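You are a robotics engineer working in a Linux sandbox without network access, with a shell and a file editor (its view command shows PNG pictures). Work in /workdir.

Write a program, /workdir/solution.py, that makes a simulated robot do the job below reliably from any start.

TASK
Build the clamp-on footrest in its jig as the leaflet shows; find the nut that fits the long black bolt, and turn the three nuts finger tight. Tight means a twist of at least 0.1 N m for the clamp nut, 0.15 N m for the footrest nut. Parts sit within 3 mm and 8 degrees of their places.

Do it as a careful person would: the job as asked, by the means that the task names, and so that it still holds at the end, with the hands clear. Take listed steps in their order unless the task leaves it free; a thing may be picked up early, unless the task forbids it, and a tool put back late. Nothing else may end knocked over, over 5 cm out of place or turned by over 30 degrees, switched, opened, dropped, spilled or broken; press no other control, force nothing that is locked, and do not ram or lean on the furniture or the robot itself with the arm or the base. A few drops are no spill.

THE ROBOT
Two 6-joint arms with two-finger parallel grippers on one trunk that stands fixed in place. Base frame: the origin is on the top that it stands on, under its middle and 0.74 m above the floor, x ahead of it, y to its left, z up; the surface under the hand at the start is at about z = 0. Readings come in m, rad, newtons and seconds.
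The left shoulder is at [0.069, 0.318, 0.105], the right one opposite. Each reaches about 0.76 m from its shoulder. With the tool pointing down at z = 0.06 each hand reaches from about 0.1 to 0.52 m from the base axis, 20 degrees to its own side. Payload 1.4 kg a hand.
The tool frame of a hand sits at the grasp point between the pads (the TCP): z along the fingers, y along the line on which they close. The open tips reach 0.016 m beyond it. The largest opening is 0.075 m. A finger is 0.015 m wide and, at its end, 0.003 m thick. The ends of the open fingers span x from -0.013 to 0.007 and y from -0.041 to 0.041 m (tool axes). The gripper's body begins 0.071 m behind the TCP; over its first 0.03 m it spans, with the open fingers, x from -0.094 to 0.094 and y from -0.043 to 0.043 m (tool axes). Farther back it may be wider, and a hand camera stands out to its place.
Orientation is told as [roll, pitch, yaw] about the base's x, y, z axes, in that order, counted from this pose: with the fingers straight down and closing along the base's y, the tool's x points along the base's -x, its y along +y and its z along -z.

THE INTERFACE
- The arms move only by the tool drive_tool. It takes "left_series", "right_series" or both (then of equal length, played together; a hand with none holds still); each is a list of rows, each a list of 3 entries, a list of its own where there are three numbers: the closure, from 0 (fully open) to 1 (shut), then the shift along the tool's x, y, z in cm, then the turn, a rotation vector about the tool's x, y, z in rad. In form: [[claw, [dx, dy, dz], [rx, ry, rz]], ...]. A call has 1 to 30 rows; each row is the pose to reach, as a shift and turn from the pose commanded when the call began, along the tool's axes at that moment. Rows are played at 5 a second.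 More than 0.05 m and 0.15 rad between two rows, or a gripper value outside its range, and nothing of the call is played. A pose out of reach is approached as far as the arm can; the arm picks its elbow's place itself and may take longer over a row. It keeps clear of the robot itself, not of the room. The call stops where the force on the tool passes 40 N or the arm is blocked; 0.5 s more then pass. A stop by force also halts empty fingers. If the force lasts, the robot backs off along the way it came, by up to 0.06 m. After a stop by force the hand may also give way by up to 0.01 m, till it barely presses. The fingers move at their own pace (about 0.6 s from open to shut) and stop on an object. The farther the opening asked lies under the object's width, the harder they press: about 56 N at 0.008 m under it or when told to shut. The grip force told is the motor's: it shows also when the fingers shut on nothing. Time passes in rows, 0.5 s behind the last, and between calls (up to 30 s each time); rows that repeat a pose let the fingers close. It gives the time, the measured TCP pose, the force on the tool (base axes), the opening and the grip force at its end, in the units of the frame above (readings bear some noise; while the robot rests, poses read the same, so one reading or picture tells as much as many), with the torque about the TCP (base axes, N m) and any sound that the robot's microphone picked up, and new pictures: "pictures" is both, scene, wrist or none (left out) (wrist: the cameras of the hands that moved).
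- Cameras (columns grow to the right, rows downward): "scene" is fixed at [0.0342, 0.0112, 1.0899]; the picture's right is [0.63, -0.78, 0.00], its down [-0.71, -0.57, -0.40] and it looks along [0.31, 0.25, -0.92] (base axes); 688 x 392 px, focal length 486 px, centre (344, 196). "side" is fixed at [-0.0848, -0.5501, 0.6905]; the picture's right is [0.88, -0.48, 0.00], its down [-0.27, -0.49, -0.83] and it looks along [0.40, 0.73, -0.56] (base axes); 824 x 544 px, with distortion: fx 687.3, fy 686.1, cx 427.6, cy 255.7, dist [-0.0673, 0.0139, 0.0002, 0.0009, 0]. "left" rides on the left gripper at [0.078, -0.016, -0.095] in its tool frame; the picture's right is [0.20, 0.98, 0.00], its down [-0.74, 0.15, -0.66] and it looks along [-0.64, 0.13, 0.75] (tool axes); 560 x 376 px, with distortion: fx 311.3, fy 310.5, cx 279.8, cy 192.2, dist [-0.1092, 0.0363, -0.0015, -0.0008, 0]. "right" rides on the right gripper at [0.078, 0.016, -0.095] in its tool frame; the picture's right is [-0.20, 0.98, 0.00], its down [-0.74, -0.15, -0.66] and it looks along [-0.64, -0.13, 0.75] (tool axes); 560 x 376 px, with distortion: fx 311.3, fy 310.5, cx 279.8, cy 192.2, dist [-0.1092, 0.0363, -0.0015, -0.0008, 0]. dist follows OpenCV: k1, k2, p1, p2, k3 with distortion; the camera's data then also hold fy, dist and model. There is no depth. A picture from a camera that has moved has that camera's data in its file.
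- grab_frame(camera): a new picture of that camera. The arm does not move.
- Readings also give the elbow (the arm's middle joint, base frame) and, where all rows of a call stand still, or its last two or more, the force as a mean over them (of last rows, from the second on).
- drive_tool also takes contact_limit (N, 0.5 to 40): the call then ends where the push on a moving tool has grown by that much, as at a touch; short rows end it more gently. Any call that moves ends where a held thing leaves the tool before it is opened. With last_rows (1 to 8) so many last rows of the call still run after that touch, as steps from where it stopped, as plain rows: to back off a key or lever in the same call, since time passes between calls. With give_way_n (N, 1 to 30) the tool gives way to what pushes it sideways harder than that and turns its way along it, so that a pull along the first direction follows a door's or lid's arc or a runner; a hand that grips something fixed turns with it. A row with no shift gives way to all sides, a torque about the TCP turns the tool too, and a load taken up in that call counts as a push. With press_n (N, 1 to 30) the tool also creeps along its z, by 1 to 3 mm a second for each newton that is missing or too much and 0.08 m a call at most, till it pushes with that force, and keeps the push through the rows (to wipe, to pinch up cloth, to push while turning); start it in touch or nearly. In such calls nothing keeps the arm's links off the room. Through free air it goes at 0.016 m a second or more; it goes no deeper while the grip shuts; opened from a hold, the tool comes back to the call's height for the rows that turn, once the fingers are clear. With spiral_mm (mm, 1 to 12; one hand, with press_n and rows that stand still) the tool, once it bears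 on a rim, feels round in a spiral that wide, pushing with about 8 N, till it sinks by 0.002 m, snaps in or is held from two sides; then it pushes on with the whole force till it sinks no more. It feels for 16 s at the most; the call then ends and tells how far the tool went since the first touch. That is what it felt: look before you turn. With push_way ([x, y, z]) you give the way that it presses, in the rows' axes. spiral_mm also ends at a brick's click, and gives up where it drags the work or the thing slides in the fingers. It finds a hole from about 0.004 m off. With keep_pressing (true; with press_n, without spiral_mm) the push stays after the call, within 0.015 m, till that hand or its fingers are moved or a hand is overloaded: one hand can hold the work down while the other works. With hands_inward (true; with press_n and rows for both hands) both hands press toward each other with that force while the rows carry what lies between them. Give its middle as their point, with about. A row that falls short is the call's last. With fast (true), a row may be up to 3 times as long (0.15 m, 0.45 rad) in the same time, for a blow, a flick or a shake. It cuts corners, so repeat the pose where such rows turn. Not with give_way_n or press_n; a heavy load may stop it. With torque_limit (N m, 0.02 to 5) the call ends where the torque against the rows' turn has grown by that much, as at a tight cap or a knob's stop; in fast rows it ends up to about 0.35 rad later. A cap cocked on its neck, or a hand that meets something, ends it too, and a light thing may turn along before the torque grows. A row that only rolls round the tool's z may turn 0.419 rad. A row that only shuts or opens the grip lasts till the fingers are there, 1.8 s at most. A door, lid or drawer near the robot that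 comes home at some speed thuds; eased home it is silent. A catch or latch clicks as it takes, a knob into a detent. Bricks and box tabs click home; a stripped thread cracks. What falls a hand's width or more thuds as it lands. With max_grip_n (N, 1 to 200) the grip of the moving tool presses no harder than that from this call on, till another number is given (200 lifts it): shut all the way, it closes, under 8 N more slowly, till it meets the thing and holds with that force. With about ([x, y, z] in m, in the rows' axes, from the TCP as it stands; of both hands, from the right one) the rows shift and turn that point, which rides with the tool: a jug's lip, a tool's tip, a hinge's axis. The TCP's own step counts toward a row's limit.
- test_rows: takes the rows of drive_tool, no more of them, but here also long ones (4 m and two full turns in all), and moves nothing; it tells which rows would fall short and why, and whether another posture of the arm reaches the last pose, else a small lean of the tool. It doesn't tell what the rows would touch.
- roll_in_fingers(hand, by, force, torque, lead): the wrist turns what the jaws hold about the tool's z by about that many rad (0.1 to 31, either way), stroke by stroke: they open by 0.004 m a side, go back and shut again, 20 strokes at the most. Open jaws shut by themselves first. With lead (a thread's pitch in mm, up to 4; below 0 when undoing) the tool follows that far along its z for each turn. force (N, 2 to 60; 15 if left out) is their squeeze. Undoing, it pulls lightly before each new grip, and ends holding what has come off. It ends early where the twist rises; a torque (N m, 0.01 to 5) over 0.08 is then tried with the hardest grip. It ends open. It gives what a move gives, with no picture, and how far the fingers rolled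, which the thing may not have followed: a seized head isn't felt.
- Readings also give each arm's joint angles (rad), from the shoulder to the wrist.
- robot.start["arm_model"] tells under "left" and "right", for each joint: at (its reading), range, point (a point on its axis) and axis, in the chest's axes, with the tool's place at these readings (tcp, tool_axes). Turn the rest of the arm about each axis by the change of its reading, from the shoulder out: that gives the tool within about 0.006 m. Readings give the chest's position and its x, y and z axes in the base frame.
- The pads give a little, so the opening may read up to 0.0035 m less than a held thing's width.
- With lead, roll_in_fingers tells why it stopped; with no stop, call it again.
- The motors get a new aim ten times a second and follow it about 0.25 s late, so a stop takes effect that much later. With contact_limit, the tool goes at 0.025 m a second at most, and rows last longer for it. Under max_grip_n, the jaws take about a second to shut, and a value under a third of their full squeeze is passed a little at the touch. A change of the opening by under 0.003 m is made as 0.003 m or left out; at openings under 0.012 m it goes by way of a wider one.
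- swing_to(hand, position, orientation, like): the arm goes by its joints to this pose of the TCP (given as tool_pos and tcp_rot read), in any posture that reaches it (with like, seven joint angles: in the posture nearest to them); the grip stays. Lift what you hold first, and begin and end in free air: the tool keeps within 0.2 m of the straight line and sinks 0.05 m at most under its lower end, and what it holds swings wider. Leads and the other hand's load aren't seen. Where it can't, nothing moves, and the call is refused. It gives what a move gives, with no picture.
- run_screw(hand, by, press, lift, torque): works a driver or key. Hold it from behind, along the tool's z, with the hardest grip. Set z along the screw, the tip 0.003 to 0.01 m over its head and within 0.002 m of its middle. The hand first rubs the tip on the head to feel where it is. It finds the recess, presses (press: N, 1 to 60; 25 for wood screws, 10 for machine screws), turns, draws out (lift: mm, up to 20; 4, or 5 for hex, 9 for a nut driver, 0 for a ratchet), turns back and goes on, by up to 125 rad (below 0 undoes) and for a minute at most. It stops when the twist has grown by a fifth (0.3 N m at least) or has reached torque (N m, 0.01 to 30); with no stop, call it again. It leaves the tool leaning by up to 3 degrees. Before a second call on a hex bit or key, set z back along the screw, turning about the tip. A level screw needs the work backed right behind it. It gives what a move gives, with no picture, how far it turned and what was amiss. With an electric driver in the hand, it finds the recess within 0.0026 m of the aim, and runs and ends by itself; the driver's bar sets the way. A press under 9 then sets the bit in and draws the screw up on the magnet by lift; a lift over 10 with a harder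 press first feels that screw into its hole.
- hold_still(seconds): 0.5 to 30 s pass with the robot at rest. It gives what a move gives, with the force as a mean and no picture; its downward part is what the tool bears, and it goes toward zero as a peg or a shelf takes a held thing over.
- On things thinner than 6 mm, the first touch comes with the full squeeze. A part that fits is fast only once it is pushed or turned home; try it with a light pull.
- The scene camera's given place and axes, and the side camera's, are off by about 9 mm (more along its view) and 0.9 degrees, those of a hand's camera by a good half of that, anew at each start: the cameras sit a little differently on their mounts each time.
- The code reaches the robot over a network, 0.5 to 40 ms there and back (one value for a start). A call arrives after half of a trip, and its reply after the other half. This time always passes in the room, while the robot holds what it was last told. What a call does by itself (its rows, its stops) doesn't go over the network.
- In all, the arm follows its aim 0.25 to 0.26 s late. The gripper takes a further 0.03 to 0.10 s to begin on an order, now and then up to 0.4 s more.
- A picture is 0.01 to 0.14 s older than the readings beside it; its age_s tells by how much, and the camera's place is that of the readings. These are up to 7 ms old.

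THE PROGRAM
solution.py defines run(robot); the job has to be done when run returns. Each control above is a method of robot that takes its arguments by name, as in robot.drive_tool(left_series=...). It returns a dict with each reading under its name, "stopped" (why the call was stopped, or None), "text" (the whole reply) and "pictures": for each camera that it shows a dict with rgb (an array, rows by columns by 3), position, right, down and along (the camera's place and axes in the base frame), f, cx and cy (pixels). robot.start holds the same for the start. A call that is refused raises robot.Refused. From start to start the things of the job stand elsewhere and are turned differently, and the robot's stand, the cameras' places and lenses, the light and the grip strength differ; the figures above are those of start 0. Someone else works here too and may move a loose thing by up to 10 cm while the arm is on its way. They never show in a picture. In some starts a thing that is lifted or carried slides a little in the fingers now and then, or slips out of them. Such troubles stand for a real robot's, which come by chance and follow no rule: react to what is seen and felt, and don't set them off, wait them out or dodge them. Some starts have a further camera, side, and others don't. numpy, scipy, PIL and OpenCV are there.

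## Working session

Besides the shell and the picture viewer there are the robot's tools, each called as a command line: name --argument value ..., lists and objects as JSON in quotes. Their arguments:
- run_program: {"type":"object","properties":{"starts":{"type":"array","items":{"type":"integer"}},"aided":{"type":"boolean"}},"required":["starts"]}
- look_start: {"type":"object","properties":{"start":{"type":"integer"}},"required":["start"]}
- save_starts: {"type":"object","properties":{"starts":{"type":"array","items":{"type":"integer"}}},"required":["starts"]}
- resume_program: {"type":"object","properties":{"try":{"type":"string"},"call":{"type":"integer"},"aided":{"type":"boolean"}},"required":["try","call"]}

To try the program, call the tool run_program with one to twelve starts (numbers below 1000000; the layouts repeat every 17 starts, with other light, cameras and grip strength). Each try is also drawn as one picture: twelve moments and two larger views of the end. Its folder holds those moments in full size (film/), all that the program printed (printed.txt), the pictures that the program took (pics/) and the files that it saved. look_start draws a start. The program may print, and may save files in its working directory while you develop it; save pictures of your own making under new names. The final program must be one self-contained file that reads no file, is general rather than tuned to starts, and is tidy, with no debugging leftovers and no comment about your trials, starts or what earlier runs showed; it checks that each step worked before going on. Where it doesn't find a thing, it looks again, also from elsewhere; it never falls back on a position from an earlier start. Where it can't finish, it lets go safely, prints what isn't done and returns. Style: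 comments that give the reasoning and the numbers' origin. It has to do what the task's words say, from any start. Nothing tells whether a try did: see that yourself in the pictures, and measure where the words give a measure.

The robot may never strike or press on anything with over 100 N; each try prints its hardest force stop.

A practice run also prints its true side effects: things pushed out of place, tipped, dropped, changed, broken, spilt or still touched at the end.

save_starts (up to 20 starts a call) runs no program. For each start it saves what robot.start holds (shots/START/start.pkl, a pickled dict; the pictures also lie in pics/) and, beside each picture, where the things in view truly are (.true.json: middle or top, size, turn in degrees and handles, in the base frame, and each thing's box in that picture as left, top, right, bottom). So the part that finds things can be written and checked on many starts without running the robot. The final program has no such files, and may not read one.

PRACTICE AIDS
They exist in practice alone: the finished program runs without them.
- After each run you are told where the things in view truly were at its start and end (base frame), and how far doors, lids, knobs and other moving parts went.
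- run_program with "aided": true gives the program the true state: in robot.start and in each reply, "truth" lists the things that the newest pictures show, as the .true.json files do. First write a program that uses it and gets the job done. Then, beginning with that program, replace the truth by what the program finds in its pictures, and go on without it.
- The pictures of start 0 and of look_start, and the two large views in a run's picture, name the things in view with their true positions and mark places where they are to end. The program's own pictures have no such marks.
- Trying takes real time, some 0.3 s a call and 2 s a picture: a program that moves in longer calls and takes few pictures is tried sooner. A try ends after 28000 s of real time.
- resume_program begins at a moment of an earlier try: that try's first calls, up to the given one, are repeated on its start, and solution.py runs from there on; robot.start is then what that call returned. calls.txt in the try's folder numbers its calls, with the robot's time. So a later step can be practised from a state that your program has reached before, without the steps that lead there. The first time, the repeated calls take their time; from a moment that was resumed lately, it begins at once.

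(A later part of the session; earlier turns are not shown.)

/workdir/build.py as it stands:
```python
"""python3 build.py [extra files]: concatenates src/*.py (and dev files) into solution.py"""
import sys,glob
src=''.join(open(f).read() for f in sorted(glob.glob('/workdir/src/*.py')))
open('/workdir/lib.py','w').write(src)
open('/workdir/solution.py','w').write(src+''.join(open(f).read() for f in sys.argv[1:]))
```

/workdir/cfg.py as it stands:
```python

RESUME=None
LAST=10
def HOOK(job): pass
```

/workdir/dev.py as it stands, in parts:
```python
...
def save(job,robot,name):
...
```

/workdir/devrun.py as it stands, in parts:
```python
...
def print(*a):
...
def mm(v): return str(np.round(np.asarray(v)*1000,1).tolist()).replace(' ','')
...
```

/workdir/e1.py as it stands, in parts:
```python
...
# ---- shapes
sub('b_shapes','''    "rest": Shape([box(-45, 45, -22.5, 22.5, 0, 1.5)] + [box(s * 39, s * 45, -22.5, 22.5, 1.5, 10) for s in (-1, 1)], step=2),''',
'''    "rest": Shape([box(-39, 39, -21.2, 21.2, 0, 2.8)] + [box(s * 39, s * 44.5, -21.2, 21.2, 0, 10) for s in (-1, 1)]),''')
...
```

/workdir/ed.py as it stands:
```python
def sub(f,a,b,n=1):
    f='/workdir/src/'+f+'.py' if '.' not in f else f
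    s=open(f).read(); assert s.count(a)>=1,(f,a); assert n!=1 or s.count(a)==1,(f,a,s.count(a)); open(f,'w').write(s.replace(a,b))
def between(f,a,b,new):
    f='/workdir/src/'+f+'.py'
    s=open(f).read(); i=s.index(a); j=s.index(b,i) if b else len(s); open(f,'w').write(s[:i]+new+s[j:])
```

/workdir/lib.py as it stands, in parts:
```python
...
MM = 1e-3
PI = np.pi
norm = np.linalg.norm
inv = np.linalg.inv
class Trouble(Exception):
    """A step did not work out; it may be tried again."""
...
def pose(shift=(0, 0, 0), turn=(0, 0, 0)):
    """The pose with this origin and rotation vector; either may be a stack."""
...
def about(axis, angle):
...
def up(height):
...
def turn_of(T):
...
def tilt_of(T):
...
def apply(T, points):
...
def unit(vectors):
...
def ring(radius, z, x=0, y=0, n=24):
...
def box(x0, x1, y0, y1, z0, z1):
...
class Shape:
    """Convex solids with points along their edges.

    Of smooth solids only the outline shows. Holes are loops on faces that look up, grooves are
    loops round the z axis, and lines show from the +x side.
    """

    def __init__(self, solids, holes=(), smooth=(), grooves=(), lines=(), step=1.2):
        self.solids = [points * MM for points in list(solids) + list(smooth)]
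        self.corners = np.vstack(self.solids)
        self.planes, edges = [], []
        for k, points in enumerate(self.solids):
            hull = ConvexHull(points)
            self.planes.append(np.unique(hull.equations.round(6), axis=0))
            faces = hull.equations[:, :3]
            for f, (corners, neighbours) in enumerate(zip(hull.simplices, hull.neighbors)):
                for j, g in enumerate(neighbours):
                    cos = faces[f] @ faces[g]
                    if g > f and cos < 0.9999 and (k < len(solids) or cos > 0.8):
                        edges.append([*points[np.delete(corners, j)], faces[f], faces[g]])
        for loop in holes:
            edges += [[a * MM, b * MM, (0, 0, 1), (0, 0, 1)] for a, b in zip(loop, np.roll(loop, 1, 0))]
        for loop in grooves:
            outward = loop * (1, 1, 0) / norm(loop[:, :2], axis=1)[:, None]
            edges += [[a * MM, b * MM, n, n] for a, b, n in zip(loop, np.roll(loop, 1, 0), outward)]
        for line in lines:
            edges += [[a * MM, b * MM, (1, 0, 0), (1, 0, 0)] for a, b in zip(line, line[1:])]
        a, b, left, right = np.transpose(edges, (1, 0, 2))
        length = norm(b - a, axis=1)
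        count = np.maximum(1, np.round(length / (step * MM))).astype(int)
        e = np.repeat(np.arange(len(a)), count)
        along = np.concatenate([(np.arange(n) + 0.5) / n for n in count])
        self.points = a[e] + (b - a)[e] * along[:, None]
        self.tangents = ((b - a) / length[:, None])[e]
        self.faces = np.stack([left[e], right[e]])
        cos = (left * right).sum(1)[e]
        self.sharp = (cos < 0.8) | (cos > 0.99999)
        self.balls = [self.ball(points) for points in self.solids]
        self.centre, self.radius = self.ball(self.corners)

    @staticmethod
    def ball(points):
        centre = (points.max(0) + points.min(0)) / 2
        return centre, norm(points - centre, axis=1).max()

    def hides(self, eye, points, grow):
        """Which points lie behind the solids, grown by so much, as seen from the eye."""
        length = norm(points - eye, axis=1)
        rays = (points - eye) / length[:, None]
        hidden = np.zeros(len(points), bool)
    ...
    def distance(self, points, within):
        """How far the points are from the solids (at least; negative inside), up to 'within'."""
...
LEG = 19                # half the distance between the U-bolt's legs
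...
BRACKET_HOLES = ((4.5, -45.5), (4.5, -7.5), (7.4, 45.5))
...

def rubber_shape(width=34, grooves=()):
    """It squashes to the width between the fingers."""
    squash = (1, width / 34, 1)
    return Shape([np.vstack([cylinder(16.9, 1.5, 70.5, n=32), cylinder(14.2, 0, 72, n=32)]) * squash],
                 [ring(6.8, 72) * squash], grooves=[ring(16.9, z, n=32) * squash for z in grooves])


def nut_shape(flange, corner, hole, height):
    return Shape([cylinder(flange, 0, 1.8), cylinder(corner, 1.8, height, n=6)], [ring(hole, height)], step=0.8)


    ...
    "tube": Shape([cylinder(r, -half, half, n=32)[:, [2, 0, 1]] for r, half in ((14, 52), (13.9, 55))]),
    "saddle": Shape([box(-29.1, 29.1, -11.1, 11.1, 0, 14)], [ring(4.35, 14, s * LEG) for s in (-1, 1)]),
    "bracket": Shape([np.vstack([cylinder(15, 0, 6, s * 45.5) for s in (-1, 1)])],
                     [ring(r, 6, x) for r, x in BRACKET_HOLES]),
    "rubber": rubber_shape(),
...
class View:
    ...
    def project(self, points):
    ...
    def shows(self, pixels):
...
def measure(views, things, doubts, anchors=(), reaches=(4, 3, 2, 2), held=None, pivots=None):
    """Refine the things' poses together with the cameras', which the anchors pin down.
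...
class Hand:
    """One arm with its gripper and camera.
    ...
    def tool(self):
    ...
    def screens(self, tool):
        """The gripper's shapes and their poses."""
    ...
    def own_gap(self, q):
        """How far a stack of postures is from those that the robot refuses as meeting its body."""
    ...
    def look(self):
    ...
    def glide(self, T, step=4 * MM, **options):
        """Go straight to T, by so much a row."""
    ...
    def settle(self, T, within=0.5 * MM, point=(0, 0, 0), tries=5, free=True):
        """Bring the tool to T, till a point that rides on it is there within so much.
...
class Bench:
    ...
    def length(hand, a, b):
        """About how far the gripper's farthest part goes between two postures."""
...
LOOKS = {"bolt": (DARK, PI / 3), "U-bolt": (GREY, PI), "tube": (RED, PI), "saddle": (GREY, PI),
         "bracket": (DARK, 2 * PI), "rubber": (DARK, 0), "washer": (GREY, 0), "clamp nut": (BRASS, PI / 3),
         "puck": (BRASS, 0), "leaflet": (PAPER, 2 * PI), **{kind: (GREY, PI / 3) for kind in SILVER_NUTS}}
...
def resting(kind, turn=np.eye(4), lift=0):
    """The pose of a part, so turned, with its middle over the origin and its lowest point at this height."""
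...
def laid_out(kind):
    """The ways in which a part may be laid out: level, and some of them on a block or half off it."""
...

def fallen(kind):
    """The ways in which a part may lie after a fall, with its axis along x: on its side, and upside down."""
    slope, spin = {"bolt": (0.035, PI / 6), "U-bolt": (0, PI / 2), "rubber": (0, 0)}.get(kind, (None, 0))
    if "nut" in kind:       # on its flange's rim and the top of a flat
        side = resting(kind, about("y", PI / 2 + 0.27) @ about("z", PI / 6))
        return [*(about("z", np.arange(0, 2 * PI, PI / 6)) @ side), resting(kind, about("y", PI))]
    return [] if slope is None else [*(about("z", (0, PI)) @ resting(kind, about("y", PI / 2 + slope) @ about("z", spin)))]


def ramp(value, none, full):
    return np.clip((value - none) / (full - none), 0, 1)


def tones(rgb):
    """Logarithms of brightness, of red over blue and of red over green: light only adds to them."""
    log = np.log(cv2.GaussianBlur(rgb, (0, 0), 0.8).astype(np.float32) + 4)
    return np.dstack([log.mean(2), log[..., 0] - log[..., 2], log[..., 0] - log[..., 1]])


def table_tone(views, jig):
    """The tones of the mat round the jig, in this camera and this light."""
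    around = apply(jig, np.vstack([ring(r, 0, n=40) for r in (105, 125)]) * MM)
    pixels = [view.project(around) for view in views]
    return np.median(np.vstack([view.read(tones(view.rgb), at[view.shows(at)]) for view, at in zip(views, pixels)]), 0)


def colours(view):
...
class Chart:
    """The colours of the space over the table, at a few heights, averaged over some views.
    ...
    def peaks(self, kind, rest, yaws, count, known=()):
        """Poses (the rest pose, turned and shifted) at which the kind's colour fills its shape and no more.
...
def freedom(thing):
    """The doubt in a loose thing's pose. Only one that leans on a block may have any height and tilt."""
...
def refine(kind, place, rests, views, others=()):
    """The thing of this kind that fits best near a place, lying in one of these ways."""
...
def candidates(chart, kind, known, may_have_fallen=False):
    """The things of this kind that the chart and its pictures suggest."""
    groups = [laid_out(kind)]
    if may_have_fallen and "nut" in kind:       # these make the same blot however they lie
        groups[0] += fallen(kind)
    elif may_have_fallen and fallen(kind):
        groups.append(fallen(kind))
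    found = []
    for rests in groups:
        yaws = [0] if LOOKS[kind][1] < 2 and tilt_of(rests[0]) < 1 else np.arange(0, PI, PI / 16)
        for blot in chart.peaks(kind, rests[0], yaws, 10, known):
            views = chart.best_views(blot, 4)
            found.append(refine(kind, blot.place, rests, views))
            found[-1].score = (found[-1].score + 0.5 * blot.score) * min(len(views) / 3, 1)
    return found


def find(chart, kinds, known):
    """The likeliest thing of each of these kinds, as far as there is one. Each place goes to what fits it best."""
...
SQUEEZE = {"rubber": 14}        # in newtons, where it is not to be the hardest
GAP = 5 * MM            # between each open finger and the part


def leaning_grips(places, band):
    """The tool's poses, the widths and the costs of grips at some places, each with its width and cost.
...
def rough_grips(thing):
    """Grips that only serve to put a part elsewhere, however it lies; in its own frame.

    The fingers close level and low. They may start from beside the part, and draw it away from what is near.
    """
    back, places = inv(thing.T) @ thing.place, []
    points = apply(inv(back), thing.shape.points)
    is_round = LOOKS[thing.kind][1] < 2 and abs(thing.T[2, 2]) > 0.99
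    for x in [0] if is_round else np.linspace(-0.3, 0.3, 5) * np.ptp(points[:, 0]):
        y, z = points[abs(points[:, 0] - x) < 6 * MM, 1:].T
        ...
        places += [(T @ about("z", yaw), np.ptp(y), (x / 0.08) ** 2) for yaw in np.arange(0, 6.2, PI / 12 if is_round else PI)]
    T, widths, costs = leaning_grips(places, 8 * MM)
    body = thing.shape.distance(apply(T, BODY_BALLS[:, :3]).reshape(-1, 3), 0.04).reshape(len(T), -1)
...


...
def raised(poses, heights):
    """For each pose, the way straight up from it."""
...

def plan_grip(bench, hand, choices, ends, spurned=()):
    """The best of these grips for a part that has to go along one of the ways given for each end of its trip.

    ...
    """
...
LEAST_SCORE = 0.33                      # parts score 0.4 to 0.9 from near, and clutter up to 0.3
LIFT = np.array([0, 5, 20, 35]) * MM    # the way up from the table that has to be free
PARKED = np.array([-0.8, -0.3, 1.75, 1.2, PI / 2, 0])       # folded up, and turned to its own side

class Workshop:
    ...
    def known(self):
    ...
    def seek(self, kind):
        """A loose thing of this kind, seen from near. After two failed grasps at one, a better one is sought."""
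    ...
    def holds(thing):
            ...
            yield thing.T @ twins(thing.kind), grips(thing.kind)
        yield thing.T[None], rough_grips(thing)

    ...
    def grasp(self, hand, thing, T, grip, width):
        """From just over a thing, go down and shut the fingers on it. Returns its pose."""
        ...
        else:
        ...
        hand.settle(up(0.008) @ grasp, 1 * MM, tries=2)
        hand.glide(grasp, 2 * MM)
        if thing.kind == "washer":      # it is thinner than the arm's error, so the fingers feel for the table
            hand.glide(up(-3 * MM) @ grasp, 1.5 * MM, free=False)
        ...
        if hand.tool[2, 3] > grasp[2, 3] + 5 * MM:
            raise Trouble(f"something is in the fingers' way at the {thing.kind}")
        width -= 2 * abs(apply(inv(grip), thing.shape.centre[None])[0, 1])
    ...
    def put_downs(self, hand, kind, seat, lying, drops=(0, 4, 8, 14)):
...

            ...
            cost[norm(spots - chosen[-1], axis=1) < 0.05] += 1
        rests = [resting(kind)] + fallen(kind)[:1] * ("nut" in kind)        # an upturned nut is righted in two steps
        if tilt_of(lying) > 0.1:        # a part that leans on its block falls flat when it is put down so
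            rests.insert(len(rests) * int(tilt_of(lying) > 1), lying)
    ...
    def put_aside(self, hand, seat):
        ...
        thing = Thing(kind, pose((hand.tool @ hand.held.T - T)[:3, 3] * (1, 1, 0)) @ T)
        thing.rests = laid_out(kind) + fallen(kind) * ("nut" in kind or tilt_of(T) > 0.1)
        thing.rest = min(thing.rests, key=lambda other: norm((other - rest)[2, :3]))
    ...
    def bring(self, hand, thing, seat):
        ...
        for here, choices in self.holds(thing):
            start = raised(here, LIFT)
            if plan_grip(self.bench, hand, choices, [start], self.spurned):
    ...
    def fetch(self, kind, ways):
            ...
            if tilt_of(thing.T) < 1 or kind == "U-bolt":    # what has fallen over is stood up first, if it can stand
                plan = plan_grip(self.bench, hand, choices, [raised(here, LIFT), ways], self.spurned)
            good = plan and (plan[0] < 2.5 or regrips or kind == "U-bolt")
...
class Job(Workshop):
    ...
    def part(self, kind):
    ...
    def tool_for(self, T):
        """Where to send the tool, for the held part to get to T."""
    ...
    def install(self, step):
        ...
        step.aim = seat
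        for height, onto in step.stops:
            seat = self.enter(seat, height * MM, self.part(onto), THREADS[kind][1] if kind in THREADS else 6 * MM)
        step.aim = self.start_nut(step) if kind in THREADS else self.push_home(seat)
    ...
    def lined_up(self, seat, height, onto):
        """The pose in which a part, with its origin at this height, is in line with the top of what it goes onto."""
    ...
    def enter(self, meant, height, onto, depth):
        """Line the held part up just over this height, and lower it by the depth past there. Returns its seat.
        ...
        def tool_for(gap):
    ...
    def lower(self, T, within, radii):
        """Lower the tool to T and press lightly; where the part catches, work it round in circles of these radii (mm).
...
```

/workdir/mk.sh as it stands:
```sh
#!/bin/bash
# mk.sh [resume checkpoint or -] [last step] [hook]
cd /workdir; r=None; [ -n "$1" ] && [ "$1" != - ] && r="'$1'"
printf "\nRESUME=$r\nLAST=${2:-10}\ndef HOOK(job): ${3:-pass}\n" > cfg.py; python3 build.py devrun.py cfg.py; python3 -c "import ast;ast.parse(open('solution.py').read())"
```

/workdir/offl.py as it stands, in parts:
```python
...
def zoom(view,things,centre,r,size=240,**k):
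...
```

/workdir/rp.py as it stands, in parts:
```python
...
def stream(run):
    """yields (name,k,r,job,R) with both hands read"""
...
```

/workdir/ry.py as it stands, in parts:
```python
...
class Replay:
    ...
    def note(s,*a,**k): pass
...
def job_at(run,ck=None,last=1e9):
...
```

View /workdir/v/a.png

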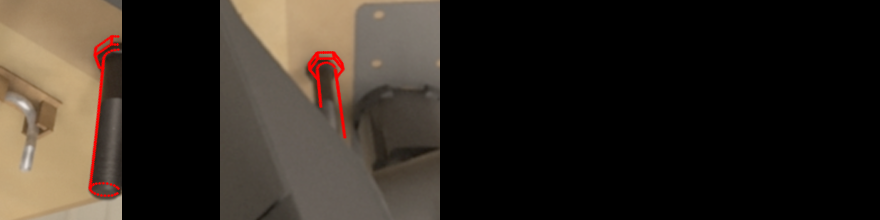

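```bash
cd /workdir; cat > e.py <<'E'
from ed import *
between('j_work','        bench.things += [thing for thing in find(Chart(bench, views, hand.arm.base','        note("near bolt"','''        blots = Chart(bench, views, hand.arm.base, 0.17).peaks("bolt", resting("bolt"), [0], 1, self.known())
        bench.things += [blot for blot in blots if blot.score > 0.35]
''')
E
python3 e.py; ./mk.sh; grep -A14 "^bracket plan" runs/023_start56/notes.txt | head -60 | cut -c1-170; grep -h "^bracket plan" runs/0[12][289012]*/notes.txt | sort | uniq -c | sort -rn | head -20
```

```text
bracket plan 0.96 pitch -0.6 [23.3,0.0,12.4]
 over 0.85 [0.5,-2.5,0.0]
 at [-0.3,-0.3,2.7]
 held 0.54 0.51 0.5 -0.5
 sight 0.77 S [0.6,0.9,-1.1] [-7.9,0.7,23.1] arm [-0.2,-3.2,0.1] [0.3,-0.3,-1.1]
 sight 0.79 S [1.4,-0.1,-1.1] [-1.0,-7.1,5.6] arm [-0.8,-1.4,0.8] [0.5,-0.7,-1.4]
  miss [0.9,0.5,0.7]
 sight 0.80  [0.1,-0.0,-0.1] [0.1,-0.8,-0.9] arm [-0.3,-0.7,0.5] [0.3,-0.5,-1.5]
  miss [0.8,0.4,-0.4]
 sight 0.80  [0.0,-0.0,-0.0] [0.3,-0.4,-0.3] arm [-0.1,-0.5,0.2] [0.3,-0.4,-1.3]
  miss [0.1,-0.8,0.3]
  caught [3.9,-3.3,6.5] 0 [3.2, -1.0, 4.8]
 sight 0.76  [0.0,-0.0,0.0] [-0.8,-2.0,-0.2] arm [-0.1,-0.2,0.3] [0.5,-0.2,-1.4]
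  in True [0.0,0.0,0.0] [-0.0,1.2,1.1]
 sight 0.76  [0.0,-0.0,-0.0] [0.4,-0.3,-0.3] arm [-0.1,-0.2,0.2] [0.5,-0.2,-1.4]
      3 bracket plan 0.31 pitch -0.6 [5.3,0.0,12.4]
      1 bracket plan 0.59 pitch -0.5 [-21.8,-0.0,16.1]
      1 bracket plan 0.38 pitch -0.6 [14.3,0.0,12.4]
      1 bracket plan 0.36 pitch -0.4 [-13.4,-0.0,12.7]
      1 bracket plan 0.32 pitch -0.4 [-13.4,-0.0,12.7]
      1 bracket plan 0.19 pitch -0.5 [5.8,0.0,12.6]
      1 bracket plan 0.18 pitch -0.5 [-3.2,0.0,12.6]
      1 bracket plan 0.16 pitch -0.5 [-3.2,0.0,12.6]
      1 bracket plan 0.09 pitch -0.4 [-2.6,0.0,12.7]
```

```bash
cd /workdir; grep -A34 "^bracket plan" runs/023_start56/notes.txt | tail -20 | grep -v sight| cut -c1-170; grep -A30 "^bracket plan" runs/022_start42/notes.txt | grep -v sight| cut -c1-170|head -24; cat > t32.py <<'E'
from rp import *; mm=lib.mm
run=sys.argv[1]; on=False; ims=[]
for n,k,r,job,R in stream(run):
    if n=='note:over' and k['part'][0]=='bracket': on=True
    if on and n=='drive_tool' and 'left_series' in k:
        T=inv(job.jig.T)@job.hand.tool
        if abs(T[0,3])<.05 and abs(T[1,3])<.08 and T[2,3]<.19: print(r['_n'],mm(T[:3,3]),r['left_force'],r['left_moment'],r['left_width'],r['stopped'])
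        if r['left_force'][2]>10 and T[2,3]<.15: break
E
python3 t32.py runs/023_start56 | tail -16
```

```text
bracket plan 0.96 pitch -0.6 [23.3,0.0,12.4]
 over 0.85 [0.5,-2.5,0.0]
 at [-0.3,-0.3,2.7]
 held 0.54 0.51 0.5 -0.5
  miss [0.9,0.5,0.7]
  miss [0.8,0.4,-0.4]
  miss [0.1,-0.8,0.3]
  caught [3.9,-3.3,6.5] 0 [3.2, -1.0, 4.8]
  in True [0.0,0.0,0.0] [-0.0,1.2,1.1]
Trouble: the left hand has come down on something
bracket plan 0.31 pitch -0.6 [5.3,0.0,12.4]
 over 0.84 [0.0,-0.5,0.0]
 at [0.6,-0.0,-0.1]
 held 0.85 0.71 0.5 -0.5
  miss [0.1,0.1,1.3]
  miss [-0.7,0.6,-2.1]
  miss [0.9,-0.0,-1.1]
  in True [0.0,0.0,0.0] [-1.9,4.8,-1.5]
TROUBLE the left hand has come down on something
put down bracket [229.6,127.3,10.0] 0.0
 held 0.77 0.77 0.0 -0.5
inspect bracket 3 [0.81] bracket [226.4,127.3,10.0] 0.0
bracket plan 0.31 pitch -0.6 [5.3,0.0,12.4]
 over 0.88 [-0.5,-1.5,0.0]
 at [0.2,0.1,0.4]
 held 0.87 0.66 0.5 -0.5
  miss [-0.3,0.4,0.6]
  miss [0.4,0.1,0.4]
  caught [2.3,-1.1,5.5] 0 [2.8, -0.8, 2.8]
  caught [2.7,-2.3,5.2] 1 [2.6, -0.2, 5.9]
  in True [0.0,0.0,0.0] [0.6,-1.1,0.2]
  miss [0.5,0.4,0.6]
  in True [0.0,0.0,0.0] [-0.2,-0.6,1.6]
 down 0 [1.0,-0.6,-0.2] [6.4,-4.5,0.9] [-1.2, 0.7, 2.0]
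```

```bash
cd /workdir; cat > t32.py <<'E'
from rp import *; mm=lib.mm
run=sys.argv[1]; on=False; ims=[]; out=[]
for n,k,r,job,R in stream(run):
    if n=='note:sight2' and k['part'][0]=='bracket':
        on=True; P=inv(job.jig.T)@k['part'][1]; held=inv(job.hand.tool)@k['part'][1]; b=[T for a,T in k['things'] if a=='bolt'][0]
        out.append(('sight',mm(P[:3,3]),'bolt',mm((inv(job.jig.T)@b@up(.105))[:3,3])))
    if on and n=='drive_tool' and 'left_series' in k:
        T=inv(job.jig.T)@job.hand.tool@held
        out.append((r['_n'],len(k['left_series']),np.round(k['left_series'][-1][1],1),mm(T[:3,3]),round(float(tilt_of(T)),2),r['left_force'],r['left_moment'],r['left_width']))
        if r['left_force'][2]>10: break
for o in out[-6:]: print(*o)
E
python3 t32.py runs/023_start56;python3 t32.py runs/022_start42
```

```text
339 5 [ 0.7 -0.3  0.3] [2.2,-3.2,151.2] 0.03 [0.3, -0.3, 2.9] [-0.11, -0.05, -0.03] 0.0293
340 7 [0.2 0.1 0.2] [-1.3,-0.7,144.2] 0.0 [0.2, 0.0, -0.1] [-0.1, 0.02, -0.01] 0.0293
sight [-1.3,-1.0,144.1] bolt [-1.3,-45.4,151.0]
sight [-1.3,-1.0,144.2] bolt [-1.3,-45.4,151.0]
345 18 [3.4 0.8 5.3] [-0.6,-0.2,91.1] 0.01 [2.0, 1.5, 9.2] [-0.12, 0.09, -0.05] 0.0293
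346 5 [0.4 0.1 0.8] [-1.0,-0.7,90.4] 0.02 [-0.1, 3.2, 13.6] [-0.12, 0.13, -0.03] 0.0293
sight [-2.0,-0.2,155.6] bolt [-1.1,-45.7,151.5]
338 8 [0.8 0.1 0.9] [1.2,-5.2,146.1] 0.03 [-0.1, 0.5, 0.0] [-0.08, -0.02, -0.03] 0.0295
sight [1.3,-5.2,145.6] bolt [-0.8,-45.8,151.5]
sight [1.2,-5.1,145.6] bolt [-0.8,-45.8,151.5]
343 19 [4.1 0.5 4.9] [-0.0,-1.2,90.1] 0.03 [1.6, 1.9, 8.3] [-0.26, 0.05, -0.11] 0.0295
344 5 [ 0.4 -0.1  0.7] [0.0,-1.0,89.8] 0.02 [-0.6, 5.1, 11.3] [-0.41, 0.08, -0.1] 0.0295
```

```bash
cd /workdir; cat > e.py <<'E'
from ed import *
sub('k_job','''        for height, onto in step.stops:
            seat = self.enter(''','''        for k, (height, onto) in enumerate(step.stops):
            if k:       # on its way down the bolt it may catch where the thread meets the shank
                self.lower(self.tool_for(self.lined_up(seat, (height + 9) * MM, self.part(onto))), 3 * MM, (0, 1, 2))
            seat = self.enter(''')
E
python3 e.py; ./mk.sh; grep -B1 -A8 "^inspect bracket" runs/023_start57/notes.txt | head -30 | cut -c1-170; cat > t33.py <<'E'
from ry import *
lib.Hand.allowed=lambda s,q: s.own_gap(q).min()>0.002
lib.note=print
job,R=job_at(sys.argv[1],4); B=job.bench; h=job.hand
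t=job.seek('bracket'); pickle.dump([(x.kind,x.T,x.rest) for x in B.things if x not in job.seated and x.kind!='jig'],open('v/br%s.pkl'%sys.argv[1][-2:],'wb'))
print(t.T.round(3),t.rest.round(3))
E
python3 t33.py 023_start57; python3 t33.py 023_start63
```

```text
checkpoint 4 call 322
inspect bracket 3 [0.78] bracket [252.2,158.6,7.5] 0.59
 block [(np.float64(0.51), '[-120.9,-3.5]')]
bring left bracket 0.26 lean 0.00
 over 0.78 [0.5,0.0,0.0]
 at [-0.5,0.4,-0.3]
Trouble: the fingers missed the bracket: they read 5.7 mm
inspect bracket 3 [0.32] bracket [259.2,159.1,4.3] 0.47
seek bracket 0.14 4 [('[416.8,55.7,10.5]', 0.4), ('[230.3,305.0,3.0]', 0.2), ('[211.7,313.6,8.0]', 0.11)]
inspect bracket 3 [0.1] bracket [420.8,60.7,0.0] 0.0
seek bracket 0.28 17 [('[497.4,55.5,3.0]', 0.39), ('[-42.8,-119.9,10.9]', 0.29), ('[499.5,102.4,3.0]', 0.26)]
inspect bracket 3 [0.14] bracket [496.8,53.6,10.0] 0.0
seek bracket 0.5 35 [('[352.3,-246.5,7.0]', 0.37), ('[-37.4,-358.9,11.9]', 0.3), ('[-93.4,350.9,10.2]', 0.3)]
inspect bracket 3 [0.25] bracket [342.1,-245.0,10.0] 0.0
Trouble: no bracket is to be seen
seek bracket 0.14 4 [('[230.8,306.1,3.0]', 0.22), ('[265.3,156.0,6.2]', 0.22), ('[426.5,185.4,11.4]', 0.14)]
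seek bracket 0.28 17 [('[-42.9,-119.8,12.0]', 0.29), ('[266.6,157.7,3.0]', 0.18), ('[4.7,-145.9,10.9]', 0.14)]
seek bracket 0.5 35 [('[757.3,-102.1,13.0]', 0.38), ('[-38.4,-338.0,11.5]', 0.28), ('[-72.1,90.7,9.7]', 0.19)]
inspect bracket 3 [0.3] bracket [744.2,-102.8,8.1] 0.62
Trouble: no bracket is to be seen
seek bracket 0.14 5 [('[267.9,154.4,3.0]', 0.25), ('[427.2,176.3,9.7]', 0.21), ('[412.9,41.7,7.8]', -0.16)]
seek bracket 0.28 18 [('[471.8,81.2,13.0]', 0.35), ('[-62.7,-116.3,8.4]', 0.3), ('[-61.9,-120.5,9.9]', 0.3)]
seek bracket 0.5 36 [('[468.0,81.8,13.0]', 0.29), ('[262.1,160.5,11.0]', 0.27), ('[-39.5,-122.2,10.9]', 0.24)]
Trouble: no bracket is to be seen
seek bracket 0.14 4 [('[267.9,149.0,3.0]', 0.24), ('[399.7,-9.9,3.0]', 0.13), ('[405.2,-9.9,3.0]', 0.13)]
seek bracket 0.28 17 [('[489.2,-80.7,11.2]', 0.3), ('[232.4,300.5,3.0]', 0.28), ('[-31.3,-134.4,10.9]', 0.24)]
seek bracket 0.5 35 [('[267.5,155.7,3.0]', 0.21), ('[-75.2,94.1,9.8]', 0.19), ('[-90.1,122.5,9.0]', 0.13)]
inspect bracket 3 [0.78] bracket [252.2,158.6,7.5] 0.59
 block [(np.float64(0.51), '[-120.9,-3.5]')]
[[ 0.08  0.83  0.55  0.25]
 [-1.    0.07  0.04  0.16]
 [ 0.   -0.55  0.83  0.01]
 [ 0.    0.    0.    1.  ]] [[ 1.    0.    0.    0.  ]
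 [ 0.    0.89  0.46 -0.  ]
 [ 0.   -0.46  0.89  0.01]
 [ 0.    0.    0.    1.  ]]
inspect bracket 3 [0.79] bracket [201.4,72.2,9.8] 0.55
 block [(np.float64(0.51), '[-123.1,-3.2]')]
[[ 0.17  0.84 -0.51  0.2 ]
 [-0.99  0.15 -0.08  0.07]
 [ 0.01  0.52  0.86  0.01]
 [ 0.    0.    0.    1.  ]] [[ 1.    0.    0.    0.  ]
 [ 0.    0.89 -0.46  0.  ]
 [ 0.    0.46  0.89  0.01]
 [ 0.    0.    0.    1.  ]]
```

```bash
cd /workdir; grep -A12 "^saddle plan" runs/023_start50/notes.txt | cut -c1-170|head -20; cat > t28.py <<'E'
from rp import *
V=[]; c=np.array([.321,.179,.01])
for n,k,r,job,R in stream('runs/023_start50'):
    if n=='grab_frame' and k['camera']=='left':
        s=[x for x in r.get('truth',[]) if 'saddle' in x['name']]
        if s and s[0]['tilt']>60:
            v=job.hand.look(); 
            if v.shows(v.project(c[None]))[0]: V.append(v); S=s[0]
V.sort(key=lambda v:norm(v.T[:3,3]-c)); print(S,len(V)); pickle.dump([(v.rgb,v.T) for v in V[:6]],open('v/sad.pkl','wb'))
save([zoom(v,[],c,.045,300) for v in V[:12:2]],3)
E
python3 t28.py
```

```text
saddle plan 0.04 pitch -0.3 [-3.4,0.0,21.6]
 over 0.81 [-0.5,-0.5,0.0]
 at [-1.3,0.6,-0.1]
 held 0.71 0.53 0.5 -0.5
Trouble: the left arm stopped: stopped in row 12 (left hand): the held thing left the tool; the commanded pose is now the measured one
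TROUBLE dropped at [300.8,113.4,130.4]
seek saddle 0.14 5 [('[178.9,108.7,7.0]', 0.53), ('[321.7,165.7,7.0]', 0.52), ('[169.4,54.8,7.0]', 0.48)]
inspect saddle 3 [0.3] saddle [177.5,105.7,-0.0] 0.0
inspect saddle 3 [0.23] saddle [326.8,164.2,-0.0] 0.0
inspect saddle 3 [0.29] saddle [172.7,61.0,0.0] 0.0
seek saddle 0.28 19 [('[399.0,-89.4,7.0]', 0.36), ('[237.0,407.6,7.0]', 0.32), ('[321.9,175.0,7.0]', 0.26)]
inspect saddle 3 [0.17] saddle [395.7,-96.6,0.0] 0.0
seek saddle 0.5 37 [('[266.5,-452.7,7.0]', 0.64), ('[306.1,-456.4,7.0]', 0.62), ('[473.0,-326.1,7.0]', 0.58)]
{'name': 'clamp saddle', 'centre': [0.321, 0.179, 0.011], 'size': [0.058, 0.022, 0.014], 'yaw': 8.0, 'tilt': 90, 'foot_top_z': [0.0, 0.022]} 65
```

View /workdir/v/a.png

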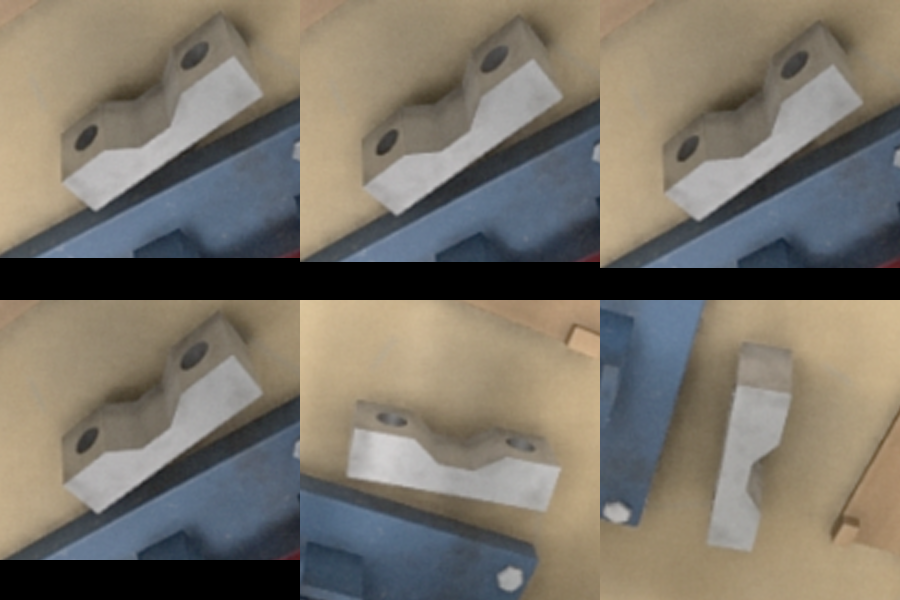

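```bash
cd /workdir; mkdir -p old/src_023; cp src/*.py old/src_023/; cat > e.py <<'E'
from ed import *
sub('b_shapes','''    Of smooth solids only the outline shows. Holes are loops on faces that look up, grooves are
    loops round the z axis, and lines show from the +x side.''','''    Of smooth solids only the outline shows. Holes are loops on the top or, at z = 0, on the underside;
    grooves are loops round the z axis, and lines show from the +x side.''')
sub('b_shapes','''            edges += [[a * MM, b * MM, (0, 0, 1), (0, 0, 1)] for a, b in zip(loop, np.roll(loop, 1, 0))]''',
'''            normal = (0, 0, 1 if loop[0, 2] else -1)
            edges += [[a * MM, b * MM, normal, normal] for a, b in zip(loop, np.roll(loop, 1, 0))]''')
between('b_shapes','        self.points = a[e] + (b - a)[e]','    @staticmethod\n    def ball','''        points = a[e] + (b - a)[e] * along[:, None]
        self.balls = [self.ball(solid) for solid in self.solids]
        self.centre, self.radius = self.ball(self.corners)
        if flush:       # where two solids join, an edge that has the other solid on one side only does not show
            inside = [self.distance(points + 0.3 * MM * (s * left + t * right)[e], MM) < 0 for s, t in ((1, -1), (-1, 1))]
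            shows = ~np.any(inside, 0)
            points, e = points[shows], e[shows]
        self.points = points
        self.tangents = ((b - a) / length[:, None])[e]
        self.faces = np.stack([left[e], right[e]])
        cos = (left * right).sum(1)[e]
        self.sharp = (cos < 0.8) | (cos > 0.99999)

''')
sub('b_shapes','lines=(), step=1.2):','lines=(), step=1.2, flush=False):')
sub('b_shapes','''        if flush:       # where two solids join, an edge that has the other solid on one side only does not show''','''        if flush:       # the solids join without a step, so that the edges of their joints do not show''')
sub('b_shapes','[ring(hole, height)], step=0.8)','[ring(hole, z) for z in (0, height)], step=0.8)')
sub('b_shapes','''def rubber_shape(''','''def saddle_shape():
    """A block with a notch for the tube in its underside."""
    end = np.array([(x, y, z) for x, z in ((4, 14), (4, 6.3), (12.5, 0), (29.1, 0), (29.1, 14)) for y in (-11.1, 11.1)])
    return Shape([end, end * (-1, 1, 1), box(-4, 4, -11.1, 11.1, 6.3, 14)],
                 [ring(4.35, z, s * LEG) for s in (-1, 1) for z in (0, 14)], flush=True)


def rubber_shape(''')
between('b_shapes','    "saddle": Shape([box(-29.1','    "bracket":','    "saddle": saddle_shape(),\n')
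sub('b_shapes','[ring(r, 6, x) for r, x in BRACKET_HOLES]','[ring(r, z, x) for r, x in BRACKET_HOLES for z in (0, 6)]')

between('h_find','def fallen(kind):','def ramp(','''def fallen(kind):
    """The ways in which a part may lie after a fall, with its length along x: on its side, and upside down."""
    if "nut" in kind:       # on its flange's rim and the top of a flat
        side = resting(kind, about("y", PI / 2 + 0.27) @ about("z", PI / 6))
        return [*(about("z", np.arange(0, 2 * PI, PI / 6)) @ side), resting(kind, about("y", PI))]
    side = {"bolt": about("y", PI / 2 + 0.035) @ about("z", PI / 6), "U-bolt": about("y", PI / 2) @ about("z", PI / 2),
            "rubber": about("y", PI / 2), "saddle": about("x", PI / 2), "bracket": about("x", PI / 2)}.get(kind)
    upturned = [resting(kind, about("x", PI))] * (kind == "saddle")
    return [] if side is None else [*(about("z", (0, PI)) @ resting(kind, side)), *upturned]


def righted(kind, lying):
    """The resting poses in which a part that has fallen over may be put down, to get it upright.

    Near the table the gripper can lean by 0.7 rad either way. That is enough for a squat part, which falls
    the rest of the way by itself, and is turned twice if it is upside down. The bracket only has to topple.
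    """
    turn = {"saddle": 1.3, "clamp nut": 1.3, "footrest nut": 1.3, "bracket": 0.6}.get(kind)
    if not turn or tilt_of(lying) < 1:
        return [resting(kind)]
    axis = np.cross(lying[:3, 2], (0, 0, 1))
    axis = unit(axis) if norm(axis) > 0.3 else lying[:3, 0 if kind == "saddle" else 1]
    return [resting(kind, pose(turn=turn * axis) @ pose(turn=turn_of(lying)))]


''')
sub('h_find','''    elif may_have_fallen and fallen(kind):
        groups.append(fallen(kind))''','''    elif may_have_fallen and fallen(kind):
        groups = [groups[0] + fallen(kind)[2:], fallen(kind)[:2]]''')

between('i_grip','    back, places = inv(thing.T) @ thing.place, []','    T, widths, costs = leaning_grips(places, 8 * MM)','''    is_round, places = LOOKS[thing.kind][1] < 2 and abs(thing.T[2, 2]) > 0.99, []
    for back in inv(thing.T) @ thing.place @ about("z", [0, PI / 2] if thing.kind == "saddle" else [0]):
        points = apply(inv(back), thing.shape.points)
        for x in [0] if is_round else np.linspace(-0.3, 0.3, 5) * np.ptp(points[:, 0]):
            y, z = points[abs(points[:, 0] - x) < 6 * MM, 1:].T
            middle = (y.min() + y.max()) / 2
            height = z[abs(y - middle) > np.ptp(y) / 2 - 0.3 * MM].min()
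            T = back @ pose((x, middle, max(height - 6 * MM, 0.7 * MM)))
            places += [(T @ about("z", yaw), np.ptp(y), (x / 0.08) ** 2)
                       for yaw in np.arange(0, 6.2, PI / 12 if is_round else PI)]
''')
sub('i_grip','''def plan_grip(''','''def lifted(thing, poses):
    """The ways up from the table for a thing at these poses, its own or twins of that.

    One that leans is gripped aslant, where the lower finger rides on the table till it has closed.
    """
    tilt = tilt_of(thing.T)
    sunk = (GAP + 4 * MM) * np.sin(tilt) - apply(thing.T, thing.shape.corners)[:, 2].min()
    return raised(poses, LIFT + max(sunk, 0) * (thing.kind == "bracket" and tilt < 1))


def plan_grip(''')
sub('i_grip','''GAP = 5 * MM            # between each open finger and the part
''','''GAP = 5 * MM            # between each open finger and the part
LIFT = np.array([0, 5, 20, 35]) * MM    # the way up from the table that has to be free
''')
sub('j_work','LIFT = np.array([0, 5, 20, 35]) * MM    # the way up from the table that has to be free\n','')
sub('j_work','start = raised(here, LIFT)','start = lifted(thing, here)')
sub('j_work','[raised(here, LIFT), ways]','[lifted(thing, here), ways]')
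sub('j_work','''        yield thing.T[None], rough_grips(thing)''','''        if not 0.2 < tilt_of(thing.T) < 1:      # between level fingers, a flat thing that leans would flip up
            yield thing.T[None], rough_grips(thing)''')
between('j_work','        hand.glide(grasp, 2 * MM)\n','            raise Trouble(f"something is in','''        tips = min(apply(T, shape.corners)[:, 2].min() for shape, T in hand.screens(grasp)[:2])
        if tips < 1.5 * MM:     # that is less than the arm's error, so the fingers feel for the table
            hand.glide(up(-3 * MM) @ grasp, 1.5 * MM, free=False)
        else:
            hand.glide(grasp, 2 * MM)
            hand.settle(grasp, 0.8 * MM, tries=3, free=False)
        note(" at", mm((hand.tool - grasp)[:3, 3]), mm(tips))
        if hand.tool[2, 3] > grasp[2, 3] - min(tips, 0) + 5 * MM:
''')
sub('j_work','''        rests = [resting(kind)] + fallen(kind)[:1] * ("nut" in kind)        # an upturned nut is righted in two steps
''','''        rests = righted(kind, lying)
''')
sub('j_work','''thing.rests = laid_out(kind) + fallen(kind) * ("nut" in kind or tilt_of(T) > 0.1)''','''thing.rests = laid_out(kind) + fallen(kind) * ("nut" in kind or bool(tilt_of(T) > 0.1))''')
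E
python3 e.py; ./mk.sh; cat > t34.py <<'E'
from rp import *
V=[]; c=np.array([.321,.179,.01])
for n,k,r,job,R in stream('runs/023_start50'):
    if n=='grab_frame' and k['camera']=='left':
        s=[x for x in r.get('truth',[]) if 'saddle' in x['name']]
        if s and s[0]['tilt']>60:
            v=job.hand.look(); 
            if v.shows(v.project(c[None]))[0]: V.append(v)
V.sort(key=lambda v:norm(v.T[:3,3]-c)); V=V[4:12:2]
for rest in laid_out('saddle')+fallen('saddle'):
    t=refine('saddle',pose(c*(1,1,0))@about('z',.14),[rest],V,[job.jig]); print(round(t.score,2),t.centre*1000)
t=refine('saddle',pose(c*(1,1,0))@about('z',.14),fallen('saddle'),V,[job.jig])
(t.T,),C=measure(V,[t],[freedom(t)],pivots=[pose(t.centre)])
for v,T in zip(V,C): v.T=T
save([zoom(v,[t],c,.04,260) for v in V],4)
E
python3 t34.py
```

```text
0.32 [321.88 174.91   7.  ]
0.75 [321.3  177.83  11.1 ]
0.59 [321.3  177.87  11.1 ]
0.3 [321.96 174.19   7.  ]
```

View /workdir/v/a.png

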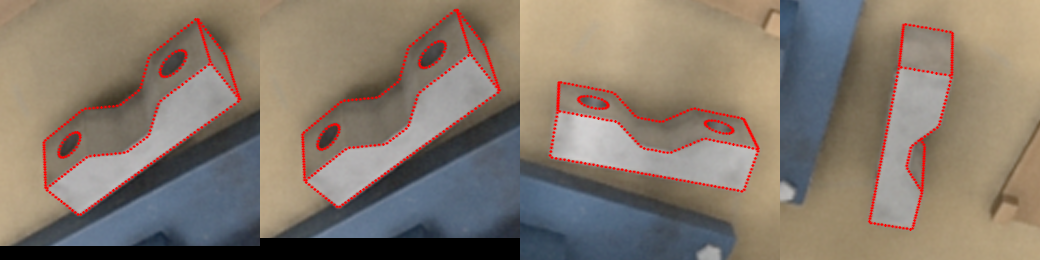

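```bash
cd /workdir; for s in 47 48 50 51 56 57 63; do echo $s $(grep checkpoint runs/023_start$s/notes.txt | tail -1); done; ./mk.sh 023 5
```

```text
47 checkpoint 6 call 400
48 checkpoint 2 call 192
50 checkpoint 3 call 291
51 checkpoint 9 call 819
56 checkpoint 4 call 299
57 checkpoint 4 call 322
63 checkpoint 4 call 327
```

resume_program --try "023_start57" --call 322 --aided true

```text
start 57: the program ran to its end; ended at 818 s after 69 calls; force stops 0; side effects: none; picture: runs/024_start57/film.png
truly, at the start (base frame, m): clamp u-bolt middle [0.233, 0.285, 0.033], turned -90.0 degrees; long black footrest bolt middle [0.24, 0.382, 0.053], turned -120.0 degrees; crash bar tube middle [0.418, 0.356, 0.014], turned -76.0 degrees; clamp saddle middle [0.141, 0.199, 0.007], turned -100.0 degrees; footrest bracket middle [0.251, 0.161, 0.011], turned -86.0 degrees; footrest rubber middle [0.459, 0.082, 0.036], turned 153.0 degrees; footrest washer middle [0.375, 0.016, 0.002], turned -87.0 degrees; clamp nut middle [0.164, 0.34, 0.006], turned 40.0 degrees; clamp nut middle [0.247, 0.008, 0.006], turned 46.0 degrees; footrest nut middle [0.454, -0.05, 0.007], turned -17.0 degrees; large bezel middle [0.343, -0.285, 0.007], turned -90.0 degrees; small bezel middle [0.338, -0.203, 0.007], turned -90.0 degrees; speedometer middle [0.25, -0.29, 0.013], turned -90.0 degrees; fuel gauge middle [0.25, -0.211, 0.013], turned -90.0 degrees; warning bulb middle [0.223, -0.366, 0.016], turned -90.0 degrees; warning bulb middle [0.223, -0.408, 0.016], turned -90.0 degrees
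truly, at the end (base frame, m): clamp u-bolt middle [0.348, 0.16, 0.042], turned -90.0 degrees; long black footrest bolt middle [0.348, 0.088, 0.099], turned 151.0 degrees; crash bar tube middle [0.348, 0.16, 0.034], turned -90.0 degrees; clamp saddle middle [0.349, 0.16, 0.049], turned 90.0 degrees; footrest bracket middle [0.349, 0.134, 0.059], turned -90.0 degrees; footrest rubber middle [0.459, 0.082, 0.036], turned 153.0 degrees; footrest washer middle [0.375, 0.016, 0.002], turned -87.0 degrees; clamp nut middle [0.164, 0.34, 0.006], turned 40.0 degrees; clamp nut middle [0.247, 0.008, 0.006], turned 46.0 degrees; footrest nut middle [0.454, -0.05, 0.007], turned -17.0 degrees; warning bulb middle [0.223, -0.45, 0.016], turned -90.0 degrees; warning bulb middle [0.223, -0.408, 0.016], turned -90.0 degrees; warning bulb middle [0.223, -0.366, 0.016], turned -90.0 degrees; speedometer middle [0.25, -0.29, 0.013], turned -90.0 degrees; large bezel middle [0.343, -0.285, 0.007], turned -90.0 degrees; fuel gauge middle [0.25, -0.211, 0.013], turned -90.0 degrees
resumed 023_start57/s4
DONE
```

```bash
cd /workdir; grep -v sight runs/024_start57/notes.txt | cut -c1-150; ./mk.sh 023 4
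```

```text
resumed 023_start57/s4
inspect bracket 3 [0.78] bracket [252.2,158.5,7.6] 0.59
 block [(np.float64(0.5), '[-120.7,-3.7]')]
bracket plan 1.02 pitch 0.5 [-26.9,0.0,16.0]
 over 0.85 [0.5,0.5,0.0]
 at [0.6,-0.7,4.9] -4.8
 held 0.62 0.62 -2.0 -2.0
  miss [1.5,-0.2,0.8]
  miss [-0.0,0.4,0.0]
  in True [0.0,0.0,0.0] [-0.7,-1.0,-0.3]
  miss [0.4,-0.1,0.9]
  in True [0.0,0.0,0.0] [0.2,-0.1,0.3]
 down 0 [-0.0,0.9,0.0] [8.0,-3.1,-0.3] [0.4, -0.1, 3.7]
 seated bracket 0.77 [-0.0,0.7,-0.2] tilt 0.00
checkpoint 5 call 387
DONE
```

resume_program --try "023_start50" --call 291 --aided true

```text
start 50: the program ran to its end; ended at 785 s after 97 calls; force stops 0; side effects: none; picture: runs/025_start50/film.png
truly, at the start (base frame, m): clamp u-bolt middle [0.183, 0.235, 0.033], turned -90.0 degrees; long black footrest bolt middle [0.228, 0.285, 0.053], turned -103.0 degrees; crash bar tube middle [0.014, 0.14, 0.014], turned -125.0 degrees; clamp saddle middle [0.238, 0.226, 0.007], turned 81.0 degrees; footrest bracket middle [0.171, 0.081, 0.013], turned -98.0 degrees; footrest rubber middle [0.379, 0.28, 0.036], turned -165.0 degrees; footrest washer middle [0.344, -0.057, 0.012], turned -94.0 degrees; clamp nut middle [0.203, -0.048, 0.006], turned -63.0 degrees; clamp nut middle [0.398, 0.089, 0.006], turned -125.0 degrees; footrest nut middle [0.396, -0.074, 0.007], turned 104.0 degrees; large bezel middle [0.293, -0.335, 0.007], turned -90.0 degrees; small bezel middle [0.288, -0.253, 0.007], turned -90.0 degrees; leaflet middle [0.547, 0.14, 0.133], turned -85.0 degrees; fuel gauge middle [0.2, -0.261, 0.013], turned -90.0 degrees; speedometer middle [0.2, -0.34, 0.013], turned -90.0 degrees; undersize nut middle [0.263, -0.105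, 0.007], turned -70.0 degrees
truly, at the end (base frame, m): clamp u-bolt middle [0.298, 0.11, 0.042], turned -90.0 degrees; long black footrest bolt middle [0.298, 0.038, 0.099], turned 150.0 degrees; crash bar tube middle [0.299, 0.109, 0.034], turned -90.0 degrees; clamp saddle middle [0.298, 0.11, 0.049], turned -90.0 degrees; footrest bracket middle [0.171, 0.081, 0.013], turned -98.0 degrees; footrest rubber middle [0.379, 0.28, 0.036], turned -165.0 degrees; footrest washer middle [0.344, -0.057, 0.012], turned -94.0 degrees; clamp nut middle [0.203, -0.048, 0.006], turned -63.0 degrees; clamp nut middle [0.398, 0.089, 0.006], turned -125.0 degrees; footrest nut middle [0.396, -0.074, 0.007], turned 104.0 degrees; warning bulb middle [0.173, -0.458, 0.016], turned -90.0 degrees; warning bulb middle [0.173, -0.416, 0.016], turned -90.0 degrees; speedometer middle [0.2, -0.34, 0.013], turned -90.0 degrees; large bezel middle [0.293, -0.335, 0.007], turned -90.0 degrees; fuel gauge middle [0.2, -0.261, 0.013], turned -90.0 degrees; small bezel middle [0.288, -0.253, 0.007], turned -90.0 degrees
resumed 023_start50/s3
Trouble: the left arm stopped: stopped in row 12 (left hand): the held thing left the tool
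TROUBLE dropped at [300.8,114.5,130.5]
DONE
```

```bash
cd /workdir; grep -v sight runs/025_start50/notes.txt | cut -c1-150
```

```text
resumed 023_start50/s3
inspect saddle 3 [0.82] saddle [238.3,224.8,0.0] 0.0
saddle plan 0.04 pitch -0.3 [-3.4,0.0,21.6]
 over 0.82 [-0.5,-1.0,0.0]
 at [-1.7,0.8,-0.7] 5.9
 held 0.70 0.44 1.5 -0.5
Trouble: the left arm stopped: stopped in row 12 (left hand): the held thing left the tool; the commanded pose is now the measured one
TROUBLE dropped at [300.8,114.5,130.5]
seek saddle 0.14 5 [('[283.5,196.6,7.0]', 1.11), ('[286.2,195.7,11.1]', 0.61), ('[181.1,110.5,7.0]', 0.52)]
inspect saddle 3 [0.74] saddle [283.9,196.4,0.0] 0.0
saddle plan 0.04 pitch -0.3 [-3.4,0.0,21.6]
 over 0.69 [-1.0,-2.0,0.0]
 at [-0.5,0.2,-0.5] 5.9
 held 0.52 0.46 3.0 -0.5
  miss [-0.4,0.9,1.8]
  miss [-1.7,0.9,-1.8]
  miss [1.2,0.9,-0.3]
  miss [0.1,-0.1,-0.2]
  in True [0.0,0.0,0.0] [0.7,-0.6,0.8]
 down 3 [-0.8,-0.9,4.7] [-1.0,1.9,3.6] [-0.8, -1.1, 4.9]
 seated saddle 0.79 [-0.2,0.7,-0.0] tilt 0.03
checkpoint 4 call 385
DONE
```

```bash
cd /workdir; ./mk.sh
```

```text
(no output)
```

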